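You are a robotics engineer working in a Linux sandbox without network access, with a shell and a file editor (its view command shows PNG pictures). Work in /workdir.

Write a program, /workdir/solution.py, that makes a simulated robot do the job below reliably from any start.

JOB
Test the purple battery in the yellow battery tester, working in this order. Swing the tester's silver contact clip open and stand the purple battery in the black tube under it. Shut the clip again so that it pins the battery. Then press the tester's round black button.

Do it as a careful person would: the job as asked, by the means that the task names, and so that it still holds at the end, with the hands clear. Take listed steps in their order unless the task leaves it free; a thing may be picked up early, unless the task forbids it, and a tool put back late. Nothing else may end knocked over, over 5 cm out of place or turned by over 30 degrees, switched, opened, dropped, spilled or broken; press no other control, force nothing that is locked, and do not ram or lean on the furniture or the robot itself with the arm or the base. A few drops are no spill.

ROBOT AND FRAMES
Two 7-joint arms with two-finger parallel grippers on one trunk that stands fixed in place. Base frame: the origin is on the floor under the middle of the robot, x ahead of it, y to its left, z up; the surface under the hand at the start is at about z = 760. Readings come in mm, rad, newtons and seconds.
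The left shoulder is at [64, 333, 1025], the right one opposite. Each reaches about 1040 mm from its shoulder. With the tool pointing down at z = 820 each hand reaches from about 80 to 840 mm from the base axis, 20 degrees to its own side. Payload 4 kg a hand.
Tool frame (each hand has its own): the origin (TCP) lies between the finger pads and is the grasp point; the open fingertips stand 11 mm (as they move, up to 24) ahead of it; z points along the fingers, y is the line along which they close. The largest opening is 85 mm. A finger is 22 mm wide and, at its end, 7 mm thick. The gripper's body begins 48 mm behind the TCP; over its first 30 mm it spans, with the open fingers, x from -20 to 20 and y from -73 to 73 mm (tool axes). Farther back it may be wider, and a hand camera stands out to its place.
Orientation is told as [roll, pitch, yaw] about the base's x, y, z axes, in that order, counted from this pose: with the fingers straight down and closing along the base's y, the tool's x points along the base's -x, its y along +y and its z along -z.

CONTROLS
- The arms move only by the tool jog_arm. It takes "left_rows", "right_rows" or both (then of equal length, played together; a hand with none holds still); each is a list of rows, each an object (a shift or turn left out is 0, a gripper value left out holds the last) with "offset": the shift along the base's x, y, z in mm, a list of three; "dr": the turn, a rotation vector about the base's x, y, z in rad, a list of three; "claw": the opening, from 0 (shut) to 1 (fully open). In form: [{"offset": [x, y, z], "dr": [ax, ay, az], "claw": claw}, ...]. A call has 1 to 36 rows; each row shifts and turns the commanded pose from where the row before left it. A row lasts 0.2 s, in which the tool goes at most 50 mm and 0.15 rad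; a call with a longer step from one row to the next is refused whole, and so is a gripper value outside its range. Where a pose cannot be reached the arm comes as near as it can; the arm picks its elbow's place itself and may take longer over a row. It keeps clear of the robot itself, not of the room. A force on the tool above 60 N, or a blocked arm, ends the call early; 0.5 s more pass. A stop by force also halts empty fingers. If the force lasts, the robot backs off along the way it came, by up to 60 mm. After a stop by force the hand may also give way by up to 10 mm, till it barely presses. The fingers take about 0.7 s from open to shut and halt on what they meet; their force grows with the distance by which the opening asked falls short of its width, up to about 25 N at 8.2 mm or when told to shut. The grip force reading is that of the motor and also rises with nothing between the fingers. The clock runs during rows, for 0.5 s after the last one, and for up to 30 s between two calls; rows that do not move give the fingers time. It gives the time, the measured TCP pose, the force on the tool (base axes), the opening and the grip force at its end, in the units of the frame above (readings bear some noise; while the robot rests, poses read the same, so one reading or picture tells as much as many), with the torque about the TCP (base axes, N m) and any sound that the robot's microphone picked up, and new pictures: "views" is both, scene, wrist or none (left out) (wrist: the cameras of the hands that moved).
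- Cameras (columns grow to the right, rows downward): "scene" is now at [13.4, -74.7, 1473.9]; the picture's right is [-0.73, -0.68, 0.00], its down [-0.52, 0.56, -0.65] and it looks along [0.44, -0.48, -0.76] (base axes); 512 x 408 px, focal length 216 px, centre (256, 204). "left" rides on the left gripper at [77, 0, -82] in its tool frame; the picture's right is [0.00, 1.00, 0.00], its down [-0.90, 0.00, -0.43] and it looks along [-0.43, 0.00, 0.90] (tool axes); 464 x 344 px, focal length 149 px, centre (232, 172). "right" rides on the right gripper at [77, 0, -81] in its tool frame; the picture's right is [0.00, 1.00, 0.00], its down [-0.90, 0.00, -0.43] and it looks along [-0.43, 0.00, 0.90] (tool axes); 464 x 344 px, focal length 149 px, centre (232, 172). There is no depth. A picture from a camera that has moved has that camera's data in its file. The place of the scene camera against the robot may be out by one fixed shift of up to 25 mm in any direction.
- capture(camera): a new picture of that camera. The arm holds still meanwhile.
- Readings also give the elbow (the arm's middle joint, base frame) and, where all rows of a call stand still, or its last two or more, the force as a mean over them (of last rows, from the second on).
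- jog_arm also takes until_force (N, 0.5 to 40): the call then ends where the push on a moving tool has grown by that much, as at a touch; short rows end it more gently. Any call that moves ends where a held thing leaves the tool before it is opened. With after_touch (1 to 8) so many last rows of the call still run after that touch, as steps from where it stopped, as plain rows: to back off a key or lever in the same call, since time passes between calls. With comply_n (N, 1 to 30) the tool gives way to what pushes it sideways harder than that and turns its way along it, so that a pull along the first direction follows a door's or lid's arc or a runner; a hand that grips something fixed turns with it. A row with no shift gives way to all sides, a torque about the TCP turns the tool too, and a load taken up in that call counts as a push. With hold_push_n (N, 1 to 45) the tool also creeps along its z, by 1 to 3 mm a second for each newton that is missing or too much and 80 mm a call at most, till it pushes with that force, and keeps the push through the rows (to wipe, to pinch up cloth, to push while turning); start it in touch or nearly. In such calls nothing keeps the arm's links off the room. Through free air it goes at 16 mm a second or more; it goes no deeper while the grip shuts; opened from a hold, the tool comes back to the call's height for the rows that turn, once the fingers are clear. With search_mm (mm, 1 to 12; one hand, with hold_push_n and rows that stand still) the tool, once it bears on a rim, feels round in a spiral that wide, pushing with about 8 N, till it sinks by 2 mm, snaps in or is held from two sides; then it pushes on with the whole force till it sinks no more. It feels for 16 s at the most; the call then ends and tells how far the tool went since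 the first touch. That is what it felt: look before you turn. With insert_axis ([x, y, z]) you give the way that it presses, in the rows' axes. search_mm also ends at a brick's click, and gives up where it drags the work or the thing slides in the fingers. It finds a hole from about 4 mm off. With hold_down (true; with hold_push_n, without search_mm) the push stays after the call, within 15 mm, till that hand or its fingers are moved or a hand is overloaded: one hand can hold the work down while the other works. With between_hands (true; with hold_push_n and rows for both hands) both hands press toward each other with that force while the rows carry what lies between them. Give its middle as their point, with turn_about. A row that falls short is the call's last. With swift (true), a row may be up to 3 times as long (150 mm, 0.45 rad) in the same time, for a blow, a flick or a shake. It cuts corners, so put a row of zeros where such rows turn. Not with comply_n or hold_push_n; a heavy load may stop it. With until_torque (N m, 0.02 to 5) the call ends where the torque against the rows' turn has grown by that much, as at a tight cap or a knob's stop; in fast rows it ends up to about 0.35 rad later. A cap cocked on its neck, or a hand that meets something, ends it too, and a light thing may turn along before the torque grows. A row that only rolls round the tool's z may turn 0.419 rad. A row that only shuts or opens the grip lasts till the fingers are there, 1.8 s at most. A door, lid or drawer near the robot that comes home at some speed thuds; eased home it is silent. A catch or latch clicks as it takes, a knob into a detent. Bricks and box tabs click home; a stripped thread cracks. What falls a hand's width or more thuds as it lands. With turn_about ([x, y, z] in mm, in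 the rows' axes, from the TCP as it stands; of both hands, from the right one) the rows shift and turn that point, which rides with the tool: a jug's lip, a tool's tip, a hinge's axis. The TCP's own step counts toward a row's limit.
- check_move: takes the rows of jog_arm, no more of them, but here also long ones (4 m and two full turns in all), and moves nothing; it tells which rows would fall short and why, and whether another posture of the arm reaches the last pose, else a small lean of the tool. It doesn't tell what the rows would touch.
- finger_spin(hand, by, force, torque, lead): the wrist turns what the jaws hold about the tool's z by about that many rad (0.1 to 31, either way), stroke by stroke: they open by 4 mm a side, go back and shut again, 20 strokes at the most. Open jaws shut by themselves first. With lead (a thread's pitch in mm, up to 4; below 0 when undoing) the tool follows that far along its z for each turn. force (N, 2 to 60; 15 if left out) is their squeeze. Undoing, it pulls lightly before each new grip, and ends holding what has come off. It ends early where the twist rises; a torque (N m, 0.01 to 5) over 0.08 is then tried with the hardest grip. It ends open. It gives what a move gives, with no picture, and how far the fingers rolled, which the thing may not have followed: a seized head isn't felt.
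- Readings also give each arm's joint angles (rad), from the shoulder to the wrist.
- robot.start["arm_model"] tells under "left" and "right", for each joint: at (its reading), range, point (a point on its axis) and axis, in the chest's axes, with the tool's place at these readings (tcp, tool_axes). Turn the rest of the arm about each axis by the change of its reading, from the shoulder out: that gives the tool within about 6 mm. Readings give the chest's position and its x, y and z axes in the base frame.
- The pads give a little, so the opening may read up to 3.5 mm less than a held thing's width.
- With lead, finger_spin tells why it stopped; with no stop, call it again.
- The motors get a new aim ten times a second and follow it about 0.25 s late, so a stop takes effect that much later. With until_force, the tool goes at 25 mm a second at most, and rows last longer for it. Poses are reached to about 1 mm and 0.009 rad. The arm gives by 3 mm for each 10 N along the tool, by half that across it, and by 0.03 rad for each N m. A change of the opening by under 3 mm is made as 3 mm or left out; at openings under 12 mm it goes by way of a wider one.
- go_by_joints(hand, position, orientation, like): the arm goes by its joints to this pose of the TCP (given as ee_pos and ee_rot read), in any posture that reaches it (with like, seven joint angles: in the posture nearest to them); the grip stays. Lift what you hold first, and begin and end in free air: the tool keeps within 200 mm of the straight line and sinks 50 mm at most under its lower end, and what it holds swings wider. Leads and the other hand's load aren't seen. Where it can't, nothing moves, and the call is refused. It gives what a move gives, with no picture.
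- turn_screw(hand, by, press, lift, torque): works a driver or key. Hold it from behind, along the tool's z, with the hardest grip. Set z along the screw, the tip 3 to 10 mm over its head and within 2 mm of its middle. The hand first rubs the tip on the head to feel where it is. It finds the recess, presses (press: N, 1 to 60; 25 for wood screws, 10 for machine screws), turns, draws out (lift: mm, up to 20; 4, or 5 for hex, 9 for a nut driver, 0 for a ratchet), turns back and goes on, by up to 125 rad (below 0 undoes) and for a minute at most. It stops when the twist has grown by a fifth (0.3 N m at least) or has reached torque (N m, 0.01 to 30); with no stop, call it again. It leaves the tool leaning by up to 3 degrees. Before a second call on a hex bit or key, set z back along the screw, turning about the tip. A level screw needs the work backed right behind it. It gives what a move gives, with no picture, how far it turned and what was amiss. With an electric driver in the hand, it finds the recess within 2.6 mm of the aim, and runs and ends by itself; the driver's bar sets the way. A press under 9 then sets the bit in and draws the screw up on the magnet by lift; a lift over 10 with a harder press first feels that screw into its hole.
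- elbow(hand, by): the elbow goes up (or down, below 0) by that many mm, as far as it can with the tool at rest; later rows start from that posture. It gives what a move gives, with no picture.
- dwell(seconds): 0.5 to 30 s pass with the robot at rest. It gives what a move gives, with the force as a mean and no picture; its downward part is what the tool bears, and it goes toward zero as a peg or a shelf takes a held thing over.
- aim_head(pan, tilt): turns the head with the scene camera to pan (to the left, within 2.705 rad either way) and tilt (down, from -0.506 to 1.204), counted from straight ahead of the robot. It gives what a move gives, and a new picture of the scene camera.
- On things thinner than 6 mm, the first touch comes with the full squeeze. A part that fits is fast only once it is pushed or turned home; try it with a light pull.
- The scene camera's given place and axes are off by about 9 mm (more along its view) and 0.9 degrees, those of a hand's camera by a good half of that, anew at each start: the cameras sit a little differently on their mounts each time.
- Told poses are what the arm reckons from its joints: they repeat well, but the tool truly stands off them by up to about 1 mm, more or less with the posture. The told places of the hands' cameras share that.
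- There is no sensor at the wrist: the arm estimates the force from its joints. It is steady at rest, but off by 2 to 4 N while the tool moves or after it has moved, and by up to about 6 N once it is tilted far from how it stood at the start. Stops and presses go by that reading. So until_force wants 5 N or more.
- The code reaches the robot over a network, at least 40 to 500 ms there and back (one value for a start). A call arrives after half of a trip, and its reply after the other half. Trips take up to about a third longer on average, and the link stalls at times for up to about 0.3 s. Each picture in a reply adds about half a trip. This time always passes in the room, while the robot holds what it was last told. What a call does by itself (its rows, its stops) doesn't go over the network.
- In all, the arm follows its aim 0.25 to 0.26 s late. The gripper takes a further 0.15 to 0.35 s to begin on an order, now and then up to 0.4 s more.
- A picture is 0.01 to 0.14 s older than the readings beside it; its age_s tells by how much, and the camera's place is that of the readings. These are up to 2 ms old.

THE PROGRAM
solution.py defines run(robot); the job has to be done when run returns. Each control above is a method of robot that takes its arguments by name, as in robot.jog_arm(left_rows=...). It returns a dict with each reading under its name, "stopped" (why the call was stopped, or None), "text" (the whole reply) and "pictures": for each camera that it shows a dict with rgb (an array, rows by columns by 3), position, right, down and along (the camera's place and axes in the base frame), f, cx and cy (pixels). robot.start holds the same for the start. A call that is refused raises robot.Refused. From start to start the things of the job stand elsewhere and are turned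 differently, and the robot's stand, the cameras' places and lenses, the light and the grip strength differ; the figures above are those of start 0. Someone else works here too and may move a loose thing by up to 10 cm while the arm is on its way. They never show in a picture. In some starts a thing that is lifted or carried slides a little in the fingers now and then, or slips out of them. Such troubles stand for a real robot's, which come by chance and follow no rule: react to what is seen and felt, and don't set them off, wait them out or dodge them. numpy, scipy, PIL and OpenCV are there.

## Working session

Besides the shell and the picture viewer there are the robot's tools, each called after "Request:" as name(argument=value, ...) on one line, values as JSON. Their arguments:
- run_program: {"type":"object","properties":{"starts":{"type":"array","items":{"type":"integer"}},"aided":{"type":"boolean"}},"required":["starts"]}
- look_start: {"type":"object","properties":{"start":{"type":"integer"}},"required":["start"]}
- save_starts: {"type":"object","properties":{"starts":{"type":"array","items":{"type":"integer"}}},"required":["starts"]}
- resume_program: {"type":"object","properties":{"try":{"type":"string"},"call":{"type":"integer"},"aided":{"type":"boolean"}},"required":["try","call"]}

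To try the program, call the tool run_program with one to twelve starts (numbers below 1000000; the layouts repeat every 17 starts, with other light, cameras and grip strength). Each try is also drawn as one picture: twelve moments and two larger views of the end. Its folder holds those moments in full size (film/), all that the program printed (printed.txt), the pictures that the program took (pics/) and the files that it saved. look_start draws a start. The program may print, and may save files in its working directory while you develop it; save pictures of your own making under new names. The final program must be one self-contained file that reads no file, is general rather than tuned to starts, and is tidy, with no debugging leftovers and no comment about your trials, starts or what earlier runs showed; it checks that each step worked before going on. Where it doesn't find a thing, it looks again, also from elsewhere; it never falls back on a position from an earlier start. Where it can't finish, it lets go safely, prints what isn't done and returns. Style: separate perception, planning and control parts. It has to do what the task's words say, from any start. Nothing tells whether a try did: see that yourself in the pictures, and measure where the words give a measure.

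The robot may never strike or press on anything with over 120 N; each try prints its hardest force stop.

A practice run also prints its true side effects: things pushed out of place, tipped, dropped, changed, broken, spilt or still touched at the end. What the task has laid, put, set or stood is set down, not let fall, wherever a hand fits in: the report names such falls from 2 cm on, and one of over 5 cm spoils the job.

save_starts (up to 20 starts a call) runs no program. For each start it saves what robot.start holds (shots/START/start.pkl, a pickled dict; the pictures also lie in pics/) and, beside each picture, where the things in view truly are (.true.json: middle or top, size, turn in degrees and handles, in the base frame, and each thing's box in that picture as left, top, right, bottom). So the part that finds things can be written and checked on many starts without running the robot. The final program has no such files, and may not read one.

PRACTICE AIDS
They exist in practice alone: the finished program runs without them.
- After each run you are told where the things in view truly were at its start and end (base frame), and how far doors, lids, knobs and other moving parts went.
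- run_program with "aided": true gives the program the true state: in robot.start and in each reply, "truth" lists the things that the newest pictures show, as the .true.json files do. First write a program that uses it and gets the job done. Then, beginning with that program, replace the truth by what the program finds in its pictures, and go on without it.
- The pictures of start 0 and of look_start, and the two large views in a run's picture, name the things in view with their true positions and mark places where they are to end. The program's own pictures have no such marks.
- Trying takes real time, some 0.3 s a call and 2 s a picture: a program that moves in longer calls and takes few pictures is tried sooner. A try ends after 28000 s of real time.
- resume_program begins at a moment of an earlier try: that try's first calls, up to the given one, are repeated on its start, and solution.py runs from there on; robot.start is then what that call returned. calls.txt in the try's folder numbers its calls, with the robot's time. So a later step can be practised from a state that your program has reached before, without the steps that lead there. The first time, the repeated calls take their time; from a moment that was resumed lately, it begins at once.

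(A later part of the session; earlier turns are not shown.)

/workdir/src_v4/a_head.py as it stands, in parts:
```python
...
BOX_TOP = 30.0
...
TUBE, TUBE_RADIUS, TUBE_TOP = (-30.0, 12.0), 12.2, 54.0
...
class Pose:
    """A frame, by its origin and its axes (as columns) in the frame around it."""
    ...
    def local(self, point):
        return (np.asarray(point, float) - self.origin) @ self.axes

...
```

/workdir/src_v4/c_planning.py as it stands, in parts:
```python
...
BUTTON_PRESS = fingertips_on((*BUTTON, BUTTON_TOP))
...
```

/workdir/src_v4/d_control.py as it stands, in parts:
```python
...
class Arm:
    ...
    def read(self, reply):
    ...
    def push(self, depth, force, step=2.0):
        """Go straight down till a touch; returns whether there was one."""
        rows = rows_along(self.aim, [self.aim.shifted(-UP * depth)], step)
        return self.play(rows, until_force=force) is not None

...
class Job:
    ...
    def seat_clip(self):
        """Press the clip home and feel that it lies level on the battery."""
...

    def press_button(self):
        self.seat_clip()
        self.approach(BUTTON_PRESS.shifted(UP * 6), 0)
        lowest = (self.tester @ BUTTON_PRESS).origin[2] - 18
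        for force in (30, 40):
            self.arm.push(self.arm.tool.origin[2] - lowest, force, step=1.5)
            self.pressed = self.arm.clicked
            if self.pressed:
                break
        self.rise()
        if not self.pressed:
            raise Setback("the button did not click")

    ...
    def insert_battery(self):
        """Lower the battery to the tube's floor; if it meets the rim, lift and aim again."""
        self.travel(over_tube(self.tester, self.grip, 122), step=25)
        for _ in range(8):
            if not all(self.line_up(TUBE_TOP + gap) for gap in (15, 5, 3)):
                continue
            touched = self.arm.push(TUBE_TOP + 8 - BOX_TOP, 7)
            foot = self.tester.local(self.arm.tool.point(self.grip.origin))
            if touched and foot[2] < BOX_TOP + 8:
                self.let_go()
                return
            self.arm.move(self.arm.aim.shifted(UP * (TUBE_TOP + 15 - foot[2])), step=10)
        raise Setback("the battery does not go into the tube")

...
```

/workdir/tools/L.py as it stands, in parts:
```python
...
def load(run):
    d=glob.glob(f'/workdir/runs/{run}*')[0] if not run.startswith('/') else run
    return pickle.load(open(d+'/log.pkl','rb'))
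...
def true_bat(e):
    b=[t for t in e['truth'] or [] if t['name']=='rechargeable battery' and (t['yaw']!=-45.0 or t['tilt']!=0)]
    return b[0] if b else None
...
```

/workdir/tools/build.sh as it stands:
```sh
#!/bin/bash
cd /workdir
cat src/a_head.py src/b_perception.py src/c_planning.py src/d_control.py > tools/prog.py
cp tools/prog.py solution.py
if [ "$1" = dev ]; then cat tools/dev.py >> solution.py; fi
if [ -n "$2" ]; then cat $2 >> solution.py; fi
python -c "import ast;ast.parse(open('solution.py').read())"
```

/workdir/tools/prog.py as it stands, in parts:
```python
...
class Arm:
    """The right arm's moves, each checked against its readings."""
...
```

```bash
cd /workdir && python - <<'EOF'
def sub(path, old, new):
    s = open(path).read()
    assert s.count(old) == 1, (path, old[:50], s.count(old))
    open(path, 'w').write(s.replace(old, new))
D='src/d_control.py'
sub(D,'''origin[2] - 18
        for force in (30, 40):''','''origin[2] - 28
        for force in (36, 40):''')
sub(D,'touched = self.arm.push(TUBE_TOP + 8 - BOX_TOP, 7)','touched = self.arm.push(TUBE_TOP + 14 - BOX_TOP, 7)')
EOF
cat tools/f_drop.py; echo ------; cat tools/f_drop2.py; echo -----; cat tools/f_moved.py
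```

```text
# ---- fault injection: let the battery go after the first pick
_ins=Job.insert_battery
_state={'n':0}
def _f_insert(self):
    _state['n']+=1
    if _state['n']==1:
        rng=np.random.default_rng(int(abs(self.taken_from.origin[0]*1000))%100000)
        h=rng.uniform(15,70); tilt=rng.uniform(0.25,0.45); a=rng.uniform(0,6.28)
        print('INJECT drop',round(h),round(tilt,2),round(a,2))
        P=self.arm.aim.shifted(UP*h)
        self.arm.move(P,Pose(P.origin+UP*5,turn(level_direction(a),tilt)@P.axes),step=20)
        self.arm.play([{"claw":0.6},{},{},{},{},{"offset":[0,0,40]},{"claw":0},{},{},{}])
    return _ins(self)
Job.insert_battery=_f_insert
------

# ---- fault injection: let the battery go somewhere on the first carry
_ins=Job.insert_battery
_state={'n':0}
def _f_insert(self):
    _state['n']+=1
    if _state['n']==1:
        rng=np.random.default_rng(int(abs(self.taken_from.origin[0]*1000))%100000)
        goal=over_tube(self.tester,self.grip,122); f=rng.uniform(0.0,1.05); tilt=rng.uniform(0.0,0.2); a=rng.uniform(0,6.28)
        P=at_least(self.arm.aim,self.desk+TRAVEL_HEIGHT)
        Q=Pose(P.origin+f*(goal.origin-P.origin),turn(level_direction(a),tilt)@P.axes)
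        print('INJECT drop',round(f,2),round(tilt,2),self.tester.local(Q.origin).round())
        self.arm.move(P,Q,step=25)
        self.arm.play([{"claw":0.4},{},{},{},{},{"claw":0},{},{},{}])
    return _ins(self)
Job.insert_battery=_f_insert
-----

# ---- fault injection: wrong beliefs, as if things had been moved
_seen=set(); _rng=[None]
def _once(self,key,p=1.0):
    if _rng[0] is None: _rng[0]=np.random.default_rng(int(abs(self.arm.home.origin[0]*1000))%100000)
    if key in _seen: return False
    _seen.add(key); return _rng[0].uniform()<p
def _shift(lo,hi):
    return level_direction(_rng[0].uniform(0,6.28))*_rng[0].uniform(lo,hi)
_fb=Job.find_battery
def _f_fb(self):
    b,c=_fb(self)
    if _once(self,'fb'):
        s=_shift(8,100); print('INJECT battery',s.round()); b=b.shifted(s)
    return b,c
Job.find_battery=_f_fb
_ap=Job.approach
def _f_ap(self,target,opening):
    if _once(self,('ap',round(target.origin[0]),round(target.origin[1])),0.6):
        s=_shift(6,100); print('INJECT tester',s.round()); self.tester=self.tester.nudged(s,UP*_rng[0].normal()*0.2)
    return _ap(self,target,opening)
Job.approach=_f_ap
_ib=Job.insert_battery
def _f_ib(self):
    if _once(self,'ib'):
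        s=_shift(6,100); print('INJECT tester at insert',s.round()); self.tester=self.tester.nudged(s,UP*_rng[0].normal()*0.2)
    return _ib(self)
Job.insert_battery=_f_ib
_lu=Job.line_up
def _f_lu(self,h):
    r=_lu(self,h)
    if r and h==TUBE_TOP+3 and _once(self,'rim'):
        s=_shift(3,6); print('INJECT rim',s.round(1)); self.arm.move(self.arm.aim.shifted(s))
    return r
Job.line_up=_f_lu
```

```bash
cd /workdir && tools/build.sh dev tools/f_drop2.py
```

```text
(no output)
```

Request:
run_program(starts=[2049,7,12,13,15], aided=true)

```text
start 2049: the program ran to its end; ended at 271 s after 175 calls; force stops 0; side effects: none; picture: runs/023_start2049/film.png
truly, at the start (base frame, mm): rechargeable battery middle [474.0, -424.0, 785.0], turned -87.0 degrees; tester well top [515.0, -582.0, 790.0], turned -45.0 degrees; rechargeable battery middle [344.0, -626.0, 785.0], turned -45.0 degrees
truly, at the end (base frame, mm): tester contact clip middle [516.0, -581.0, 841.0], turned to 3.8 degrees (shut 0.0, open 100.0); rechargeable battery middle [518.0, -579.0, 815.0], turned -1.0 degrees; tester well top [517.0, -580.0, 790.0], turned -45.0 degrees; test button middle [551.0, -624.0, 791.0], slid to -0.0 (shut 0.0, open 2.0); battery tester middle [530.0, -610.0, 799.0], turned -45.0 degrees; play button middle [548.0, -760.0, 803.0], slid to -0.0 (shut 0.0, open 2.0); erase button middle [521.0, -787.0, 803.0], slid to -0.0 (shut 0.0, open 2.0); rechargeable battery middle [344.0, -626.0, 785.0], turned -45.0 degrees; answering machine middle [580.0, -763.0, 781.0], turned -135.0 degrees; coins drawer middle [681.0, -892.0, 1099.0], slid to 0.0 (shut 0.0, open 125.0); fuses drawer middle [775.0, -798.0, 1099.0], slid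 to 0.0 (shut 0.0, open 125.0); blunt pencil middle [667.0, -456.0, 764.0], turned -135.0 degrees; blunt pencil middle [680.0, -469.0, 764.0], turned -135.0 degrees; blunt pencil middle [654.0, -443.0, 764.0], turned -135.0 degrees; blunt pencil middle [692.0, -481.0, 764.0], turned -135.0 degrees; buttons drawer middle [587.0, -986.0, 1099.0], slid to 0.0 (shut 0.0, open 125.0)
truly, parts that move: play button slides from 0 (shut) to 2 (open) mm: -0 at the start, -0 to -0 on the way, -0 at the end; erase button slides from 0 (shut) to 2 (open) mm: -0 at the start, -0 to -0 on the way, -0 at the end; stapler arm turns from 0 (shut) to 9 (open) degrees: -0 at the start, -0 to -0 on the way, -0 at the end; tester contact clip turns from 0 (shut) to 100 (open) degrees: -0 at the start, -0 to 100 on the way, 3.8 at the end; test button slides from 0 (shut) to 2 (open) mm: -0 at the start, -0 to 2.3 on the way, -0 at the end; shavings drawer slides from 0 (shut) to 50 (open) mm: 0 at the start, 0 to 0 on the way, 0 at the end; keys drawer slides from 0 (shut) to 125 (open) mm: 0 at the start, 0 to 0 on the way, 0 at the end; clips drawer slides from 0 (shut) to 125 (open) mm: 0 at the start, 0 to 0 on the way, 0 at the end
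Next: open the clip.
Next: stand the battery in the tube.
INJECT drop 0.52 0.13 [-97.  52. 175.]
Setback: the battery slipped out.
Next: stand the battery in the tube.
Next: stand the battery in the tube.
Setback: a move was stopped: stopped in row 11 (right hand): the force on the tool changed by as much as was asked; the commanded pose now lies on the row's line, as far along as the tool got.
Next: stand the battery in the tube.
Next: shut the clip.
Next: press the button.
Done: the battery is pinned and tested.

start 7: the program ran to its end; ended at 232 s after 143 calls; force stops 0; side effects: none; picture: runs/023_start7/film.png
truly, at the start (base frame, mm): tester contact clip middle [387.0, -574.0, 840.0], turned to -0.0 degrees (shut 0.0, open 100.0); rechargeable battery middle [255.0, -501.0, 785.0], turned -171.0 degrees; tester well top [388.0, -573.0, 790.0], turned -45.0 degrees; test button middle [422.0, -617.0, 791.0], slid to -0.0 (shut 0.0, open 2.0); rechargeable battery middle [217.0, -617.0, 785.0], turned -45.0 degrees; battery tester middle [401.0, -603.0, 799.0], turned -45.0 degrees; rechargeable battery middle [697.0, -279.0, 785.0], turned -45.0 degrees
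truly, at the end (base frame, mm): tester contact clip middle [389.0, -573.0, 841.0], turned to 3.9 degrees (shut 0.0, open 100.0); rechargeable battery middle [391.0, -573.0, 815.0], turned -99.0 degrees; tester well top [390.0, -572.0, 790.0], turned -45.0 degrees; test button middle [424.0, -616.0, 791.0], slid to -0.0 (shut 0.0, open 2.0); battery tester middle [403.0, -602.0, 799.0], turned -45.0 degrees; play button middle [478.0, -760.0, 803.0], slid to -0.0 (shut 0.0, open 2.0); erase button middle [451.0, -787.0, 803.0], slid to -0.0 (shut 0.0, open 2.0); rechargeable battery middle [217.0, -617.0, 785.0], turned -45.0 degrees; answering machine middle [509.0, -763.0, 781.0], turned -135.0 degrees; coins drawer middle [611.0, -892.0, 1099.0], slid to 0.0 (shut 0.0, open 125.0); blunt pencil middle [584.0, -443.0, 764.0], turned -135.0 degrees; blunt pencil middle [596.0, -456.0, 764.0], turned -135.0 degrees; blunt pencil middle [609.0, -469.0, 764.0], turned -135.0 degrees; blunt pencil middle [622.0, -481.0, 764.0], turned -135.0 degrees; fuses drawer middle [705.0, -798.0, 1099.0], slid to 0.0 (shut 0.0, open 125.0); buttons drawer middle [517.0, -986.0, 1099.0], slid to 0.0 (shut 0.0, open 125.0)
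truly, parts that move: tester contact clip turns from 0 (shut) to 100 (open) degrees: -0 at the start, -0 to 100 on the way, 3.9 at the end; test button slides from 0 (shut) to 2 (open) mm: -0 at the start, -0 to 2.5 on the way, -0 at the end; play button slides from 0 (shut) to 2 (open) mm: -0 at the start, -0 to -0 on the way, -0 at the end; erase button slides from 0 (shut) to 2 (open) mm: -0 at the start, -0 to -0 on the way, -0 at the end; stapler arm turns from 0 (shut) to 9 (open) degrees: -0 at the start, -0 to -0 on the way, -0 at the end; shavings drawer slides from 0 (shut) to 50 (open) mm: 0 at the start, 0 to 0 on the way, 0 at the end; desk top drawer slides from 0 (shut) to 400 (open) mm: 0 at the start, 0 to 0 on the way, 0 at the end; coins drawer slides from 0 (shut) to 125 (open) mm: 0 at the start, 0 to 0 on the way, 0 at the end
Next: open the clip.
Next: stand the battery in the tube.
INJECT drop 0.21 0.02 [-146.  -23.  175.]
Setback: the battery slipped out.
Next: stand the battery in the tube.
Next: stand the battery in the tube.
Next: shut the clip.
Next: press the button.
Done: the battery is pinned and tested.

start 12: the program ran to its end; ended at 223 s after 143 calls; force stops 0; side effects: none; picture: runs/023_start12/film.png
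truly, at the start (base frame, mm): tester contact clip middle [475.0, -545.0, 840.0], turned to -0.0 degrees (shut 0.0, open 100.0); rechargeable battery middle [552.0, -324.0, 785.0], turned 79.0 degrees; tester well top [476.0, -544.0, 790.0], turned -45.0 degrees; test button middle [510.0, -587.0, 791.0], slid to -0.0 (shut 0.0, open 2.0); rechargeable battery middle [305.0, -587.0, 785.0], turned -45.0 degrees; battery tester middle [489.0, -573.0, 799.0], turned -45.0 degrees; play button middle [513.0, -725.0, 803.0], slid to -0.0 (shut 0.0, open 2.0); erase button middle [486.0, -751.0, 803.0], slid to -0.0 (shut 0.0, open 2.0); answering machine middle [545.0, -728.0, 781.0], turned -135.0 degrees; stapler arm middle [207.0, -743.0, 801.0], turned to -0.0 degrees (shut 0.0, open 9.0); blunt pencil middle [619.0, -408.0, 764.0], turned -135.0 degrees; blunt pencil middle [632.0, -420.0, 764.0], turned -135.0 degrees; stapler middle [205.0, -742.0, 776.0], turned -25.0 degrees; blunt pencil middle [644.0, -433.0, 764.0], turned -135.0 degrees; blunt pencil middle [657.0, -446.0, 764.0], turned -135.0 degrees; coins drawer middle [646.0, -857.0, 1099.0], slid to 0.0 (shut 0.0, open 125.0)
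truly, at the end (base frame, mm): tester contact clip middle [476.0, -544.0, 841.0], turned to 3.8 degrees (shut 0.0, open 100.0); rechargeable battery middle [478.0, -543.0, 815.0], turned -36.0 degrees; tester well top [477.0, -543.0, 790.0], turned -43.0 degrees; test button middle [512.0, -586.0, 791.0], slid to -0.0 (shut 0.0, open 2.0); battery tester middle [490.0, -573.0, 799.0], turned -43.0 degrees; play button middle [513.0, -725.0, 803.0], slid to -0.0 (shut 0.0, open 2.0); erase button middle [486.0, -751.0, 803.0], slid to -0.0 (shut 0.0, open 2.0); rechargeable battery middle [305.0, -587.0, 785.0], turned -45.0 degrees; answering machine middle [545.0, -728.0, 781.0], turned -135.0 degrees; coins drawer middle [646.0, -857.0, 1099.0], slid to 0.0 (shut 0.0, open 125.0); fuses drawer middle [740.0, -763.0, 1099.0], slid to 0.0 (shut 0.0, open 125.0); blunt pencil middle [632.0, -420.0, 764.0], turned -135.0 degrees; blunt pencil middle [644.0, -433.0, 764.0], turned -135.0 degrees; blunt pencil middle [619.0, -408.0, 764.0], turned -135.0 degrees; blunt pencil middle [657.0, -446.0, 764.0], turned -135.0 degrees; stapler arm middle [207.0, -743.0, 801.0], turned to -0.0 degrees (shut 0.0, open 9.0)
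truly, parts that move: tester contact clip turns from 0 (shut) to 100 (open) degrees: -0 at the start, -0 to 100 on the way, 3.8 at the end; test button slides from 0 (shut) to 2 (open) mm: -0 at the start, -0 to 1.7 on the way, -0 at the end; play button slides from 0 (shut) to 2 (open) mm: -0 at the start, -0 to -0 on the way, -0 at the end; erase button slides from 0 (shut) to 2 (open) mm: -0 at the start, -0 to -0 on the way, -0 at the end; stapler arm turns from 0 (shut) to 9 (open) degrees: -0 at the start, -0 to -0 on the way, -0 at the end; coins drawer slides from 0 (shut) to 125 (open) mm: 0 at the start, 0 to 0 on the way, 0 at the end; shavings drawer slides from 0 (shut) to 50 (open) mm: 0 at the start, 0 to 0 on the way, 0 at the end; fuses drawer slides from 0 (shut) to 125 (open) mm: 0 at the start, 0 to 0 on the way, 0 at the end
Next: open the clip.
Next: stand the battery in the tube.
INJECT drop 0.28 0.13 [-99. 165. 175.]
Setback: the battery slipped out.
Next: stand the battery in the tube.
Next: stand the battery in the tube.
Next: shut the clip.
Next: press the button.
Done: the battery is pinned and tested.

start 13: the program ran to its end; ended at 226 s after 145 calls; force stops 0; side effects: none; picture: runs/023_start13/film.png
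truly, at the start (base frame, mm): tester contact clip middle [339.0, -623.0, 840.0], turned to -0.0 degrees (shut 0.0, open 100.0); rechargeable battery middle [509.0, -389.0, 785.0], turned -136.0 degrees; tester well top [340.0, -622.0, 790.0], turned -45.0 degrees; test button middle [374.0, -666.0, 791.0], slid to -0.0 (shut 0.0, open 2.0); battery tester middle [352.0, -652.0, 799.0], turned -45.0 degrees; play button middle [478.0, -760.0, 803.0], slid to -0.0 (shut 0.0, open 2.0); erase button middle [451.0, -787.0, 803.0], slid to -0.0 (shut 0.0, open 2.0); fuses drawer middle [705.0, -798.0, 1099.0], slid to 0.0 (shut 0.0, open 125.0); blunt pencil middle [584.0, -443.0, 764.0], turned -135.0 degrees; blunt pencil middle [596.0, -456.0, 764.0], turned -135.0 degrees; blunt pencil middle [609.0, -469.0, 764.0], turned -135.0 degrees; blunt pencil middle [622.0, -481.0, 764.0], turned -135.0 degrees; coins drawer middle [611.0, -892.0, 1099.0], slid to 0.0 (shut 0.0, open 125.0); answering machine middle [509.0, -763.0, 781.0], turned -135.0 degrees; rechargeable battery middle [169.0, -666.0, 785.0], turned -45.0 degrees; keys drawer middle [799.0, -704.0, 1099.0], slid to 0.0 (shut 0.0, open 125.0)
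truly, at the end (base frame, mm): tester contact clip middle [340.0, -625.0, 841.0], turned to 3.8 degrees (shut 0.0, open 100.0); rechargeable battery middle [342.0, -623.0, 815.0], turned -52.0 degrees; tester well top [341.0, -624.0, 790.0], turned -43.0 degrees; test button middle [376.0, -666.0, 791.0], slid to -0.0 (shut 0.0, open 2.0); battery tester middle [354.0, -653.0, 799.0], turned -43.0 degrees; erase button middle [451.0, -787.0, 803.0], slid to -0.0 (shut 0.0, open 2.0); play button middle [478.0, -760.0, 803.0], slid to -0.0 (shut 0.0, open 2.0); rechargeable battery middle [169.0, -666.0, 785.0], turned -45.0 degrees; stapler middle [170.0, -778.0, 776.0], turned -25.0 degrees; answering machine middle [509.0, -763.0, 781.0], turned -135.0 degrees; coins drawer middle [611.0, -892.0, 1099.0], slid to 0.0 (shut 0.0, open 125.0); buttons drawer middle [517.0, -986.0, 1099.0], slid to 0.0 (shut 0.0, open 125.0); desk calendar middle [446.0, -983.0, 825.0], turned -145.0 degrees; fuses drawer middle [705.0, -798.0, 1099.0], slid to 0.0 (shut 0.0, open 125.0); blunt pencil middle [584.0, -443.0, 764.0], turned -135.0 degrees; blunt pencil middle [596.0, -456.0, 764.0], turned -135.0 degrees
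truly, parts that move: tester contact clip turns from 0 (shut) to 100 (open) degrees: -0 at the start, -0 to 100 on the way, 3.8 at the end; test button slides from 0 (shut) to 2 (open) mm: -0 at the start, -0 to 2.5 on the way, -0 at the end; play button slides from 0 (shut) to 2 (open) mm: -0 at the start, -0 to -0 on the way, -0 at the end; erase button slides from 0 (shut) to 2 (open) mm: -0 at the start, -0 to -0 on the way, -0 at the end; fuses drawer slides from 0 (shut) to 125 (open) mm: 0 at the start, 0 to 0 on the way, 0 at the end; coins drawer slides from 0 (shut) to 125 (open) mm: 0 at the start, 0 to 0 on the way, 0 at the end; keys drawer slides from 0 (shut) to 125 (open) mm: 0 at the start, 0 to 0 on the way, 0 at the end; stapler arm turns from 0 (shut) to 9 (open) degrees: -0 at the start, -0 to -0 on the way, -0 at the end
Next: open the clip.
Next: stand the battery in the tube.
INJECT drop 0.34 0.1 [-55. 201. 175.]
Setback: the battery slipped out.
Next: stand the battery in the tube.
Next: stand the battery in the tube.
Next: shut the clip.
Next: press the button.
Done: the battery is pinned and tested.

start 15: the program ran to its end; ended at 206 s after 146 calls; force stops 0; side effects: cell was dropped, not set down; picture: runs/023_start15/film.png
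truly, at the start (base frame, mm): tester contact clip middle [387.0, -528.0, 840.0], turned to -0.0 degrees (shut 0.0, open 100.0); rechargeable battery middle [481.0, -352.0, 785.0], turned -92.0 degrees; tester well top [388.0, -527.0, 790.0], turned -45.0 degrees; test button middle [422.0, -570.0, 791.0], slid to -0.0 (shut 0.0, open 2.0); battery tester middle [401.0, -556.0, 799.0], turned -45.0 degrees; rechargeable battery middle [217.0, -571.0, 785.0], turned -45.0 degrees; blunt pencil middle [619.0, -478.0, 764.0], turned -135.0 degrees; blunt pencil middle [632.0, -491.0, 764.0], turned -135.0 degrees; blunt pencil middle [644.0, -504.0, 764.0], turned -135.0 degrees; blunt pencil middle [657.0, -517.0, 764.0], turned -135.0 degrees
truly, at the end (base frame, mm): tester contact clip middle [387.0, -528.0, 841.0], turned to 3.8 degrees (shut 0.0, open 100.0); rechargeable battery middle [388.0, -526.0, 815.0], turned -95.0 degrees; tester well top [389.0, -527.0, 790.0], turned -45.0 degrees; test button middle [422.0, -571.0, 791.0], slid to -0.0 (shut 0.0, open 2.0); battery tester middle [401.0, -557.0, 799.0], turned -45.0 degrees; rechargeable battery middle [217.0, -571.0, 785.0], turned -45.0 degrees; play button middle [513.0, -795.0, 803.0], slid to -0.0 (shut 0.0, open 2.0); erase button middle [486.0, -822.0, 803.0], slid to -0.0 (shut 0.0, open 2.0); blunt pencil middle [619.0, -478.0, 764.0], turned -135.0 degrees; answering machine middle [545.0, -799.0, 781.0], turned -135.0 degrees; blunt pencil middle [632.0, -491.0, 764.0], turned -135.0 degrees; blunt pencil middle [644.0, -504.0, 764.0], turned -135.0 degrees; blunt pencil middle [657.0, -517.0, 764.0], turned -135.0 degrees
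truly, parts that move: tester contact clip turns from 0 (shut) to 100 (open) degrees: -0 at the start, -0 to 100 on the way, 3.8 at the end; test button slides from 0 (shut) to 2 (open) mm: -0 at the start, -0 to 2.3 on the way, -0 at the end; play button slides from 0 (shut) to 2 (open) mm: -0 at the start, -0 to -0 on the way, -0 at the end; erase button slides from 0 (shut) to 2 (open) mm: -0 at the start, -0 to -0 on the way, -0 at the end; stapler arm turns from 0 (shut) to 9 (open) degrees: -0 at the start, -0 to -0 on the way, -0 at the end; shavings drawer slides from 0 (shut) to 50 (open) mm: 0 at the start, 0 to 0 on the way, 0 at the end; fuses drawer slides from 0 (shut) to 125 (open) mm: 0 at the start, 0 to 0 on the way, 0 at the end
Next: open the clip.
Next: stand the battery in the tube.
INJECT drop 0.57 0.05 [-57.  93. 175.]
Setback: the battery slipped out.
Next: stand the battery in the tube.
Next: stand the battery in the tube.
Next: shut the clip.
Next: press the button.
Done: the battery is pinned and tested.
```

```bash
cd /workdir && export OMP_NUM_THREADS=1 OPENBLAS_NUM_THREADS=1 && python - <<'EOF'
import sys;sys.path.insert(0,'/workdir/tools')
from L import *
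for d in sorted(glob.glob('/workdir/runs/023*')):
    L,C=load(d)
    for i,c in enumerate(C):
        if c['tag'].startswith('press_button/push'):
            print(d[-9:],'z %.1f'%(c['right_ee_pos'][2]-L[-1]['desk']-34-24),'F',np.round(c['right_ft_force'],1),c['opts'],c['stopped'][:18] if c['stopped'] else None,'click' in c['text'],len(c['rows']))
            if d.endswith('t12'): print(c['text'][:900])
L,C=load('023_start15')
for i,c in enumerate(C):
    if 24<i<62 and 'inspect' not in c['tag']: 
        b=[t for t in c.get('truth') or [] if t['name']=='rechargeable battery' and (t['yaw']!=-45 or t['tilt'])]
        print(i,c['tag'][13:][-34:],np.round(c['right_ee_pos']),c['right_width'],(c['stopped'] or '')[:18],[l for l in c['text'].split('\n') if 'sound' in l.lower()])
for e in L:
    b=true_bat(e)
    if b and 'load_battery' in e['tag']: print(e['calls'],e['tag'][13:][:28],b['centre'],b['tilt'])
EOF
```

```text
3_start12 z -1.7 F [0.3 0.1 5. ] {'until_force': 36} stopped in row 21  True 23
clock: 211.9
left_ee_pos: [376.2, -7.4, 1086.9]
left_ee_rot: [-0.004, -0.002, 0.002]
left_ft_force: [1.3, -1.9, 0.7]
left_ft_torque: [0.27, 0.06, 0.02]
left_width: 85.3
left_finger_force: 0.1
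left_joint angles: [0.819, 0.358, 0.007, 1.283, -0.003, 1.496, 2.328]
left_elbow: [165.1, 226.0, 1418.9]
right_ee_pos: [511.8, -586.3, 816.9]
right_ee_rot: [-0.005, 0.002, 0.826]
right_ft_force: [0.3, 0.1, 5.0]
right_ft_torque: [-0.1, 0.12, -0.07]
right_width: 0.0
right_finger_force: 12.3
right_joint angles: [-0.527, 0.74, -0.016, 1.56, 0.019, 0.836, -1.813]
right_elbow: [303.2, -477.1, 1336.0]
right joints allow a turn about the tool's z of: [2.094, -5.76]
chest position: [-0.1, 0.2, 1024.9]
chest axes: [[1.0, 0.0, 0.0001], [0.0, 1.0, -0.0001], [-0.0001, 0.0001, 1.0]]
head pan, tilt: [-0.677, 1.025]
heard: click
stopped in row 21 (right hand): the force on the tool changed by as much as was asked; 
3_start13 z -2.8 F [-0.3  0.4  3.7] {'until_force': 36} stopped in row 20  True 23
3_start15 z -2.0 F [0.8 1.3 4.1] {'until_force': 36} stopped in row 20  True 23
start2049 z -3.5 F [-1.3 -0.1  4.4] {'until_force': 36} stopped in row 23  True 23
23_start7 z -2.9 F [-1.5  0.4  4.7] {'until_force': 36} stopped in row 20  True 23
25 _f_insert/move [ 429. -452.  936.] 13.6  []
26 _f_insert [ 429. -452.  936.] 0.0  []
27 /insert_battery/travel/travel/move [ 389. -528.  936.] 0.0  []
28 l_grips/set_opening [ 389. -527.  936.] 0.0  []
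29 go/set_opening [ 389. -527.  936.] 30.0  []
30 go/rise/rise [ 389. -527.  936.] 30.0  []
34 ttery/look_from/travel/travel/move [ 384. -479.  926.] 84.8  []
35 en_battery/take/travel/travel/move [ 414. -444.  882.] 84.8  []
36 ad_fallen_battery/take/set_opening [ 414. -444.  882.] 30.0  []
37 load_fallen_battery/take/move [ 413. -444.  820.] 29.6  []
38 load_fallen_battery/take/move [ 413. -444.  787.] 29.6  []
39 ad_fallen_battery/take/set_opening [ 413. -444.  787.] 14.0  []
40 attery/set_down/travel/travel/move [ 414. -445.  803.] 14.0  []
41 load_fallen_battery/set_down/push [ 414. -445.  787.] 14.0 stopped in row 10  []
42 attery/set_down/let_go/set_opening [ 414. -445.  787.] 30.4  []
43 _battery/set_down/let_go/rise/rise [ 414. -445.  936.] 30.4  []
48 ttery/look_from/travel/travel/move [ 384. -472.  925.] 85.2  []
49 en_battery/take/travel/travel/move [ 412. -417.  881.] 85.2  []
50 ad_fallen_battery/take/set_opening [ 412. -417.  881.] 30.4  []
51 load_fallen_battery/take/move [ 413. -417.  819.] 30.4  []
52 load_fallen_battery/take/move [ 412. -418.  787.] 30.4  []
53 ad_fallen_battery/take/set_opening [ 412. -418.  787.] 14.0  []
54 /insert_battery/travel/travel/move [ 377. -541.  935.] 14.0  []
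55 ert_battery/<genexpr>/line_up/move [ 375. -541.  882.] 14.0  []
56 ert_battery/<genexpr>/line_up/move [ 375. -541.  873.] 14.0  []
57 ert_battery/<genexpr>/line_up/move [ 375. -542.  871.] 14.0  []
58 tery/_f_insert/insert_battery/push [ 375. -542.  844.] 14.0 stopped in row 16  []
59 /insert_battery/let_go/set_opening [ 375. -542.  844.] 29.6  []
60 rt/insert_battery/let_go/rise/rise [ 375. -541.  935.] 29.6  []
20 find_battery/look_from [481.0, -352.0, 785.0] 0
22 take/follow_battery [481.0, -352.0, 785.0] 0
23 take/follow_battery [481.0, -352.0, 785.0] 0
24 take/follow_battery [481.0, -352.0, 785.0] 0
28 _f_insert/insert_battery/<ge [413.0, -445.0, 767.0] 90
35 find_battery/look_from [413.0, -445.0, 767.0] 90
37 load_fallen_battery/take/fol [413.0, -445.0, 767.0] 90
38 load_fallen_battery/take/fol [413.0, -445.0, 767.0] 90
39 load_fallen_battery/take/fol [413.0, -445.0, 767.0] 90
49 find_battery/look_from [416.0, -446.0, 767.0] 90
51 load_fallen_battery/take/fol [416.0, -446.0, 767.0] 90
52 load_fallen_battery/take/fol [416.0, -446.0, 767.0] 90
53 load_fallen_battery/take/fol [416.0, -446.0, 767.0] 90
55 load_fallen_battery/_f_inser [391.0, -526.0, 907.0] 1
56 load_fallen_battery/_f_inser [388.0, -526.0, 854.0] 1
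57 load_fallen_battery/_f_inser [388.0, -526.0, 845.0] 1
```

```bash
cd /workdir && tail -12 runs/023_start12/calls.txt | cut -c1-170; cat tools/prog.py > solution.py; cat >> solution.py <<'EOF'


def run(robot):
    a=Arm(robot)
    for k in range(9):
        r=robot.jog_arm(right_rows=[{"offset":[0,0,-1.5]}]*2+[{}]*2,views="wrist")
        b=[t for t in r['truth'] if t['name'] in('test button','battery tester')]
        print(k,r['right_ee_pos'],r['right_ee_rot'],r['right_ft_force'],r['right_ft_torque'],[(t['centre'],t.get('now')) for t in b],'click' in r['text'],r['stopped'])
EOF
```

```text
132 204.2 s jog_arm
133 204.4 s capture
134 206.5 s jog_arm
135 206.8 s capture
136 211.9 s jog_arm
137 213.7 s jog_arm
138 215.6 s jog_arm
139 218.0 s jog_arm
140 218.2 s capture
141 221.2 s jog_arm
142 221.4 s capture
143 223.2 s jog_arm
```

Request:
resume_program(try="023_start12", call=135, aided=true)

```text
start 12: the program ran to its end; ended at 222 s after 9 calls; force stops 0; side effects: tester test is still touched; picture: runs/024_start12/film.png
truly, at the start (base frame, mm): tester contact clip middle [475.0, -545.0, 840.0], turned to -0.0 degrees (shut 0.0, open 100.0); rechargeable battery middle [552.0, -324.0, 785.0], turned 79.0 degrees; tester well top [476.0, -544.0, 790.0], turned -45.0 degrees; test button middle [510.0, -587.0, 791.0], slid to -0.0 (shut 0.0, open 2.0); rechargeable battery middle [305.0, -587.0, 785.0], turned -45.0 degrees; battery tester middle [489.0, -573.0, 799.0], turned -45.0 degrees; play button middle [513.0, -725.0, 803.0], slid to -0.0 (shut 0.0, open 2.0); erase button middle [486.0, -751.0, 803.0], slid to -0.0 (shut 0.0, open 2.0); answering machine middle [545.0, -728.0, 781.0], turned -135.0 degrees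; stapler arm middle [207.0, -743.0, 801.0], turned to -0.0 degrees (shut 0.0, open 9.0); blunt pencil middle [619.0, -408.0, 764.0], turned -135.0 degrees; blunt pencil middle [632.0, -420.0, 764.0], turned -135.0 degrees; stapler middle [205.0, -742.0, 776.0], turned -25.0 degrees; blunt pencil middle [644.0, -433.0, 764.0], turned -135.0 degrees; blunt pencil middle [657.0, -446.0, 764.0], turned -135.0 degrees; coins drawer middle [646.0, -857.0, 1099.0], slid to 0.0 (shut 0.0, open 125.0)
truly, at the end (base frame, mm): tester contact clip middle [476.0, -545.0, 841.0], turned to 3.9 degrees (shut 0.0, open 100.0); rechargeable battery middle [479.0, -543.0, 815.0], turned -36.0 degrees; tester well top [477.0, -544.0, 790.0], turned -43.0 degrees; test button middle [512.0, -586.0, 789.0], slid to 2.5 (shut 0.0, open 2.0); battery tester middle [491.0, -573.0, 799.0], turned -43.0 degrees; play button middle [513.0, -725.0, 803.0], slid to -0.0 (shut 0.0, open 2.0); answering machine middle [545.0, -728.0, 781.0], turned -135.0 degrees; blunt pencil middle [657.0, -446.0, 764.0], turned -135.0 degrees; blunt pencil middle [644.0, -433.0, 764.0], turned -135.0 degrees; rechargeable battery middle [305.0, -587.0, 785.0], turned -45.0 degrees; blunt pencil middle [632.0, -420.0, 764.0], turned -135.0 degrees; blunt pencil middle [619.0, -408.0, 764.0], turned -135.0 degrees; shavings drawer middle [795.0, -441.0, 776.0], slid to 0.0 (shut 0.0, open 50.0); electric pencil sharpener middle [813.0, -459.0, 810.0], turned -135.0 degrees; answering machine plug middle [706.0, -890.0, 884.0], turned -135.0 degrees; fuses drawer middle [740.0, -763.0, 1099.0], slid to 0.0 (shut 0.0, open 125.0)
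truly, parts that move: tester contact clip turns from 0 (shut) to 100 (open) degrees: -0 at the start, -0 to 100 on the way, 3.9 at the end; test button slides from 0 (shut) to 2 (open) mm: -0 at the start, -0 to 2.5 on the way, 2.5 at the end; play button slides from 0 (shut) to 2 (open) mm: -0 at the start, -0 to -0 on the way, -0 at the end; erase button slides from 0 (shut) to 2 (open) mm: -0 at the start, -0 to -0 on the way, -0 at the end; stapler arm turns from 0 (shut) to 9 (open) degrees: -0 at the start, -0 to -0 on the way, -0 at the end; coins drawer slides from 0 (shut) to 125 (open) mm: 0 at the start, 0 to 0 on the way, 0 at the end; shavings drawer slides from 0 (shut) to 50 (open) mm: 0 at the start, 0 to 0 on the way, 0 at the end; fuses drawer slides from 0 (shut) to 125 (open) mm: 0 at the start, 0 to 0 on the way, 0 at the end
0 [511.6, -586.1, 821.1] [0.0, 0.001, 0.825] [1.4, -0.4, 0.8] [-0.02, 0.05, 0.05] [([511.0, -586.0, 791.0], -0.0), ([490.0, -572.0, 799.0], None)] False None
1 [511.3, -585.6, 819.0] [0.0, 0.001, 0.825] [0.8, -0.5, 1.5] [0.15, 0.01, 0.02] [([511.0, -586.0, 791.0], -0.0), ([490.0, -572.0, 799.0], None)] False None
2 [511.6, -586.0, 816.7] [-0.002, 0.001, 0.825] [0.6, -0.6, 4.4] [0.21, -0.05, 0.09] [([512.0, -586.0, 790.0], 1.7), ([490.0, -572.0, 799.0], None)] True None
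3 [511.8, -586.0, 815.6] [-0.002, 0.001, 0.825] [-0.4, 0.1, 8.7] [0.12, 0.04, 0.07] [([512.0, -586.0, 789.0], 2.5), ([490.0, -572.0, 799.0], None)] False None
4 [511.9, -586.0, 815.6] [-0.002, 0.001, 0.825] [-1.4, 0.8, 12.5] [0.13, 0.07, 0.07] [([512.0, -586.0, 789.0], 2.5), ([490.0, -572.0, 799.0], None)] False None
5 [512.0, -586.1, 815.5] [-0.004, 0.002, 0.825] [-3.0, 1.4, 17.7] [0.15, 0.09, 0.05] [([512.0, -586.0, 789.0], 2.5), ([490.0, -572.0, 799.0], None)] False None
6 [512.2, -586.2, 815.4] [-0.004, 0.002, 0.825] [-4.5, 2.2, 22.9] [0.18, 0.12, 0.05] [([512.0, -586.0, 789.0], 2.5), ([490.0, -573.0, 799.0], None)] False None
7 [512.1, -586.1, 815.5] [-0.007, 0.002, 0.825] [-4.6, 1.9, 27.3] [0.17, 0.12, 0.06] [([512.0, -586.0, 789.0], 2.5), ([491.0, -573.0, 799.0], None)] False None
8 [512.3, -586.2, 815.4] [-0.009, 0.002, 0.825] [-6.0, 2.8, 32.6] [0.18, 0.16, 0.07] [([512.0, -586.0, 789.0], 2.5), ([491.0, -573.0, 799.0], None)] False None
```

```bash
cd /workdir && python - <<'EOF'
def sub(path, old, new):
    s = open(path).read()
    assert s.count(old) == 1, (path, old[:50], s.count(old))
    open(path, 'w').write(s.replace(old, new))
D='src/d_control.py'
sub(D,'''    def press_button(self):
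        self.seat_clip()
''','''    def press_button(self):
        """Press till it clicks; the arm is springy, so each further stroke presses harder."""
        self.seat_clip()
''')
sub(D,'''        lowest = (self.tester @ BUTTON_PRESS).origin[2] - 28
        for force in (36, 40):
            self.arm.push(self.arm.tool.origin[2] - lowest, force, step=1.5)
''','''        for stroke in (19, 9, 7):
            self.arm.push(stroke, 40, step=1.5)
''')
EOF
tools/build.sh dev tools/f_moved.py; export OMP_NUM_THREADS=1 OPENBLAS_NUM_THREADS=1; python - <<'EOF'
import sys;sys.path.insert(0,'/workdir/tools')
from L import *
L,C=load('023_start2049')
for i,c in enumerate(C):
    if 40<i<68 and 'inspect' not in c['tag']: 
        print(i,c['tag'][13:][-34:],np.round(c['right_ee_pos']),np.round(c['right_ee_rot'],2),np.round(c['right_ft_force']),np.round(c['right_joint angles'],1),(c['stopped'] or '')[:18])
for e in L:
    b=true_bat(e)
    if b and 'load_battery' in e['tag'] and 40<e['calls']<68: print(e['calls'],e['tag'][13:][:28],b['centre'],b['tilt'],Pose(*e['tester']).local(b['centre']).round())
EOF
```

```text
41 ad_fallen_battery/take/set_opening [ 450. -493.  787.] [ 0.    0.   -0.63] [ 2. -0.  2.] [-1.1  1.4 -1.6  1.9  1.4  1.5  1.8] 
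42 attery/set_down/travel/travel/move [ 464. -488.  802.] [ 0.    0.   -1.83] [ 0. -2.  0.] [-1.1  1.1 -1.3  1.9  1.2  1.2  0.7] 
43 load_fallen_battery/set_down/push [ 464. -489.  787.] [ 0.    0.   -1.83] [ 0. -2.  1.] [-1.1  1.2 -1.3  1.9  1.2  1.2  0.7] stopped in row 11 
44 attery/set_down/let_go/set_opening [ 464. -489.  787.] [ 0.    0.   -1.83] [ 0. -2.  0.] [-1.1  1.2 -1.3  1.9  1.2  1.2  0.7] 
45 _battery/set_down/let_go/rise/rise [ 464. -488.  935.] [ 0.    0.   -1.83] [1. 0. 0.] [-1.1  1.  -1.5  1.7  1.   1.5  0.8] 
50 ttery/look_from/travel/travel/move [ 433. -537.  925.] [0.   0.   0.79] [ 2.  0. -1.] [-1.   0.5 -0.7  1.7  0.3  1.  -2.2] 
51 en_battery/take/travel/travel/move [ 467. -474.  880.] [0.   0.87 1.34] [ 4. -0. -1.] [-0.1  0.8 -0.4  1.8  1.   1.4 -2.7] 
52 ad_fallen_battery/take/set_opening [ 467. -474.  880.] [0.   0.87 1.34] [ 4. -1. -0.] [-0.1  0.8 -0.4  1.8  1.   1.4 -2.7] 
53 load_fallen_battery/take/move [ 468. -476.  818.] [0.   0.87 1.32] [ 5. -2.  0.] [-0.1  0.9 -0.4  1.7  1.1  1.4 -2.8] 
54 load_fallen_battery/take/move [ 466. -476.  786.] [0.   0.87 1.32] [4. 0. 0.] [-0.1  1.  -0.4  1.7  1.1  1.3 -2.9] 
55 ad_fallen_battery/take/set_opening [ 466. -476.  786.] [0.   0.87 1.32] [4. 0. 1.] [-0.1  1.  -0.4  1.7  1.1  1.3 -2.9] 
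56 /insert_battery/travel/travel/move [ 501. -594.  933.] [-0.01 -0.7   0.8 ] [ 0.  1. -1.] [-1.5  0.9 -1.   1.6  0.   0.9 -1.6] 
57 ert_battery/<genexpr>/line_up/move [ 502. -594.  889.] [-0.01 -0.69  0.8 ] [-1. -0. -0.] [-1.5  1.  -1.   1.6  0.1  0.9 -1.6] stopped in row 11 
58 l_grips/set_opening [ 502. -594.  889.] [-0.01 -0.69  0.79] [-0.  0. -0.] [-1.5  0.9 -1.   1.6  0.1  0.9 -1.6] 
59 down/travel/travel/move [ 466. -477.  802.] [0.   0.88 1.32] [ 2. -1. -2.] [-0.1  1.  -0.4  1.8  1.1  1.3 -2.8] 
60 down/push [ 466. -476.  786.] [0.   0.88 1.32] [2. 1. 1.] [-0.   1.  -0.3  1.7  1.1  1.3 -2.8] stopped in row 12 
61 down/let_go/set_opening [ 466. -476.  786.] [0.   0.88 1.32] [ 2.  1. -0.] [-0.   1.  -0.3  1.7  1.1  1.3 -2.8] 
62 down/let_go/rise/rise [ 466. -477.  935.] [0.   0.87 1.32] [ 4. -0. -2.] [-0.1  0.7 -0.4  1.7  1.   1.5 -2.6] 
63 go/set_opening [ 466. -477.  935.] [0.   0.88 1.32] [ 5. -0. -2.] [-0.1  0.7 -0.4  1.7  1.   1.5 -2.6] 
64 go/rise/rise [ 466. -477.  935.] [0.   0.88 1.32] [ 4. -0. -2.] [-0.1  0.7 -0.4  1.7  1.   1.5 -2.6] 
41 load_fallen_battery/take/fol [460.0, -503.0, 767.0] 90 [-124.   28.    7.]
51 find_battery/look_from [461.0, -504.0, 767.0] 90 [-123.   28.    7.]
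53 load_fallen_battery/take/fol [461.0, -504.0, 767.0] 90 [-123.   28.    7.]
54 load_fallen_battery/take/fol [461.0, -504.0, 767.0] 90 [-123.   28.    7.]
55 load_fallen_battery/take/fol [461.0, -504.0, 767.0] 90 [-123.   28.    7.]
57 load_fallen_battery/_f_inser [516.0, -579.0, 906.0] 6 [-31.  13. 146.]
```

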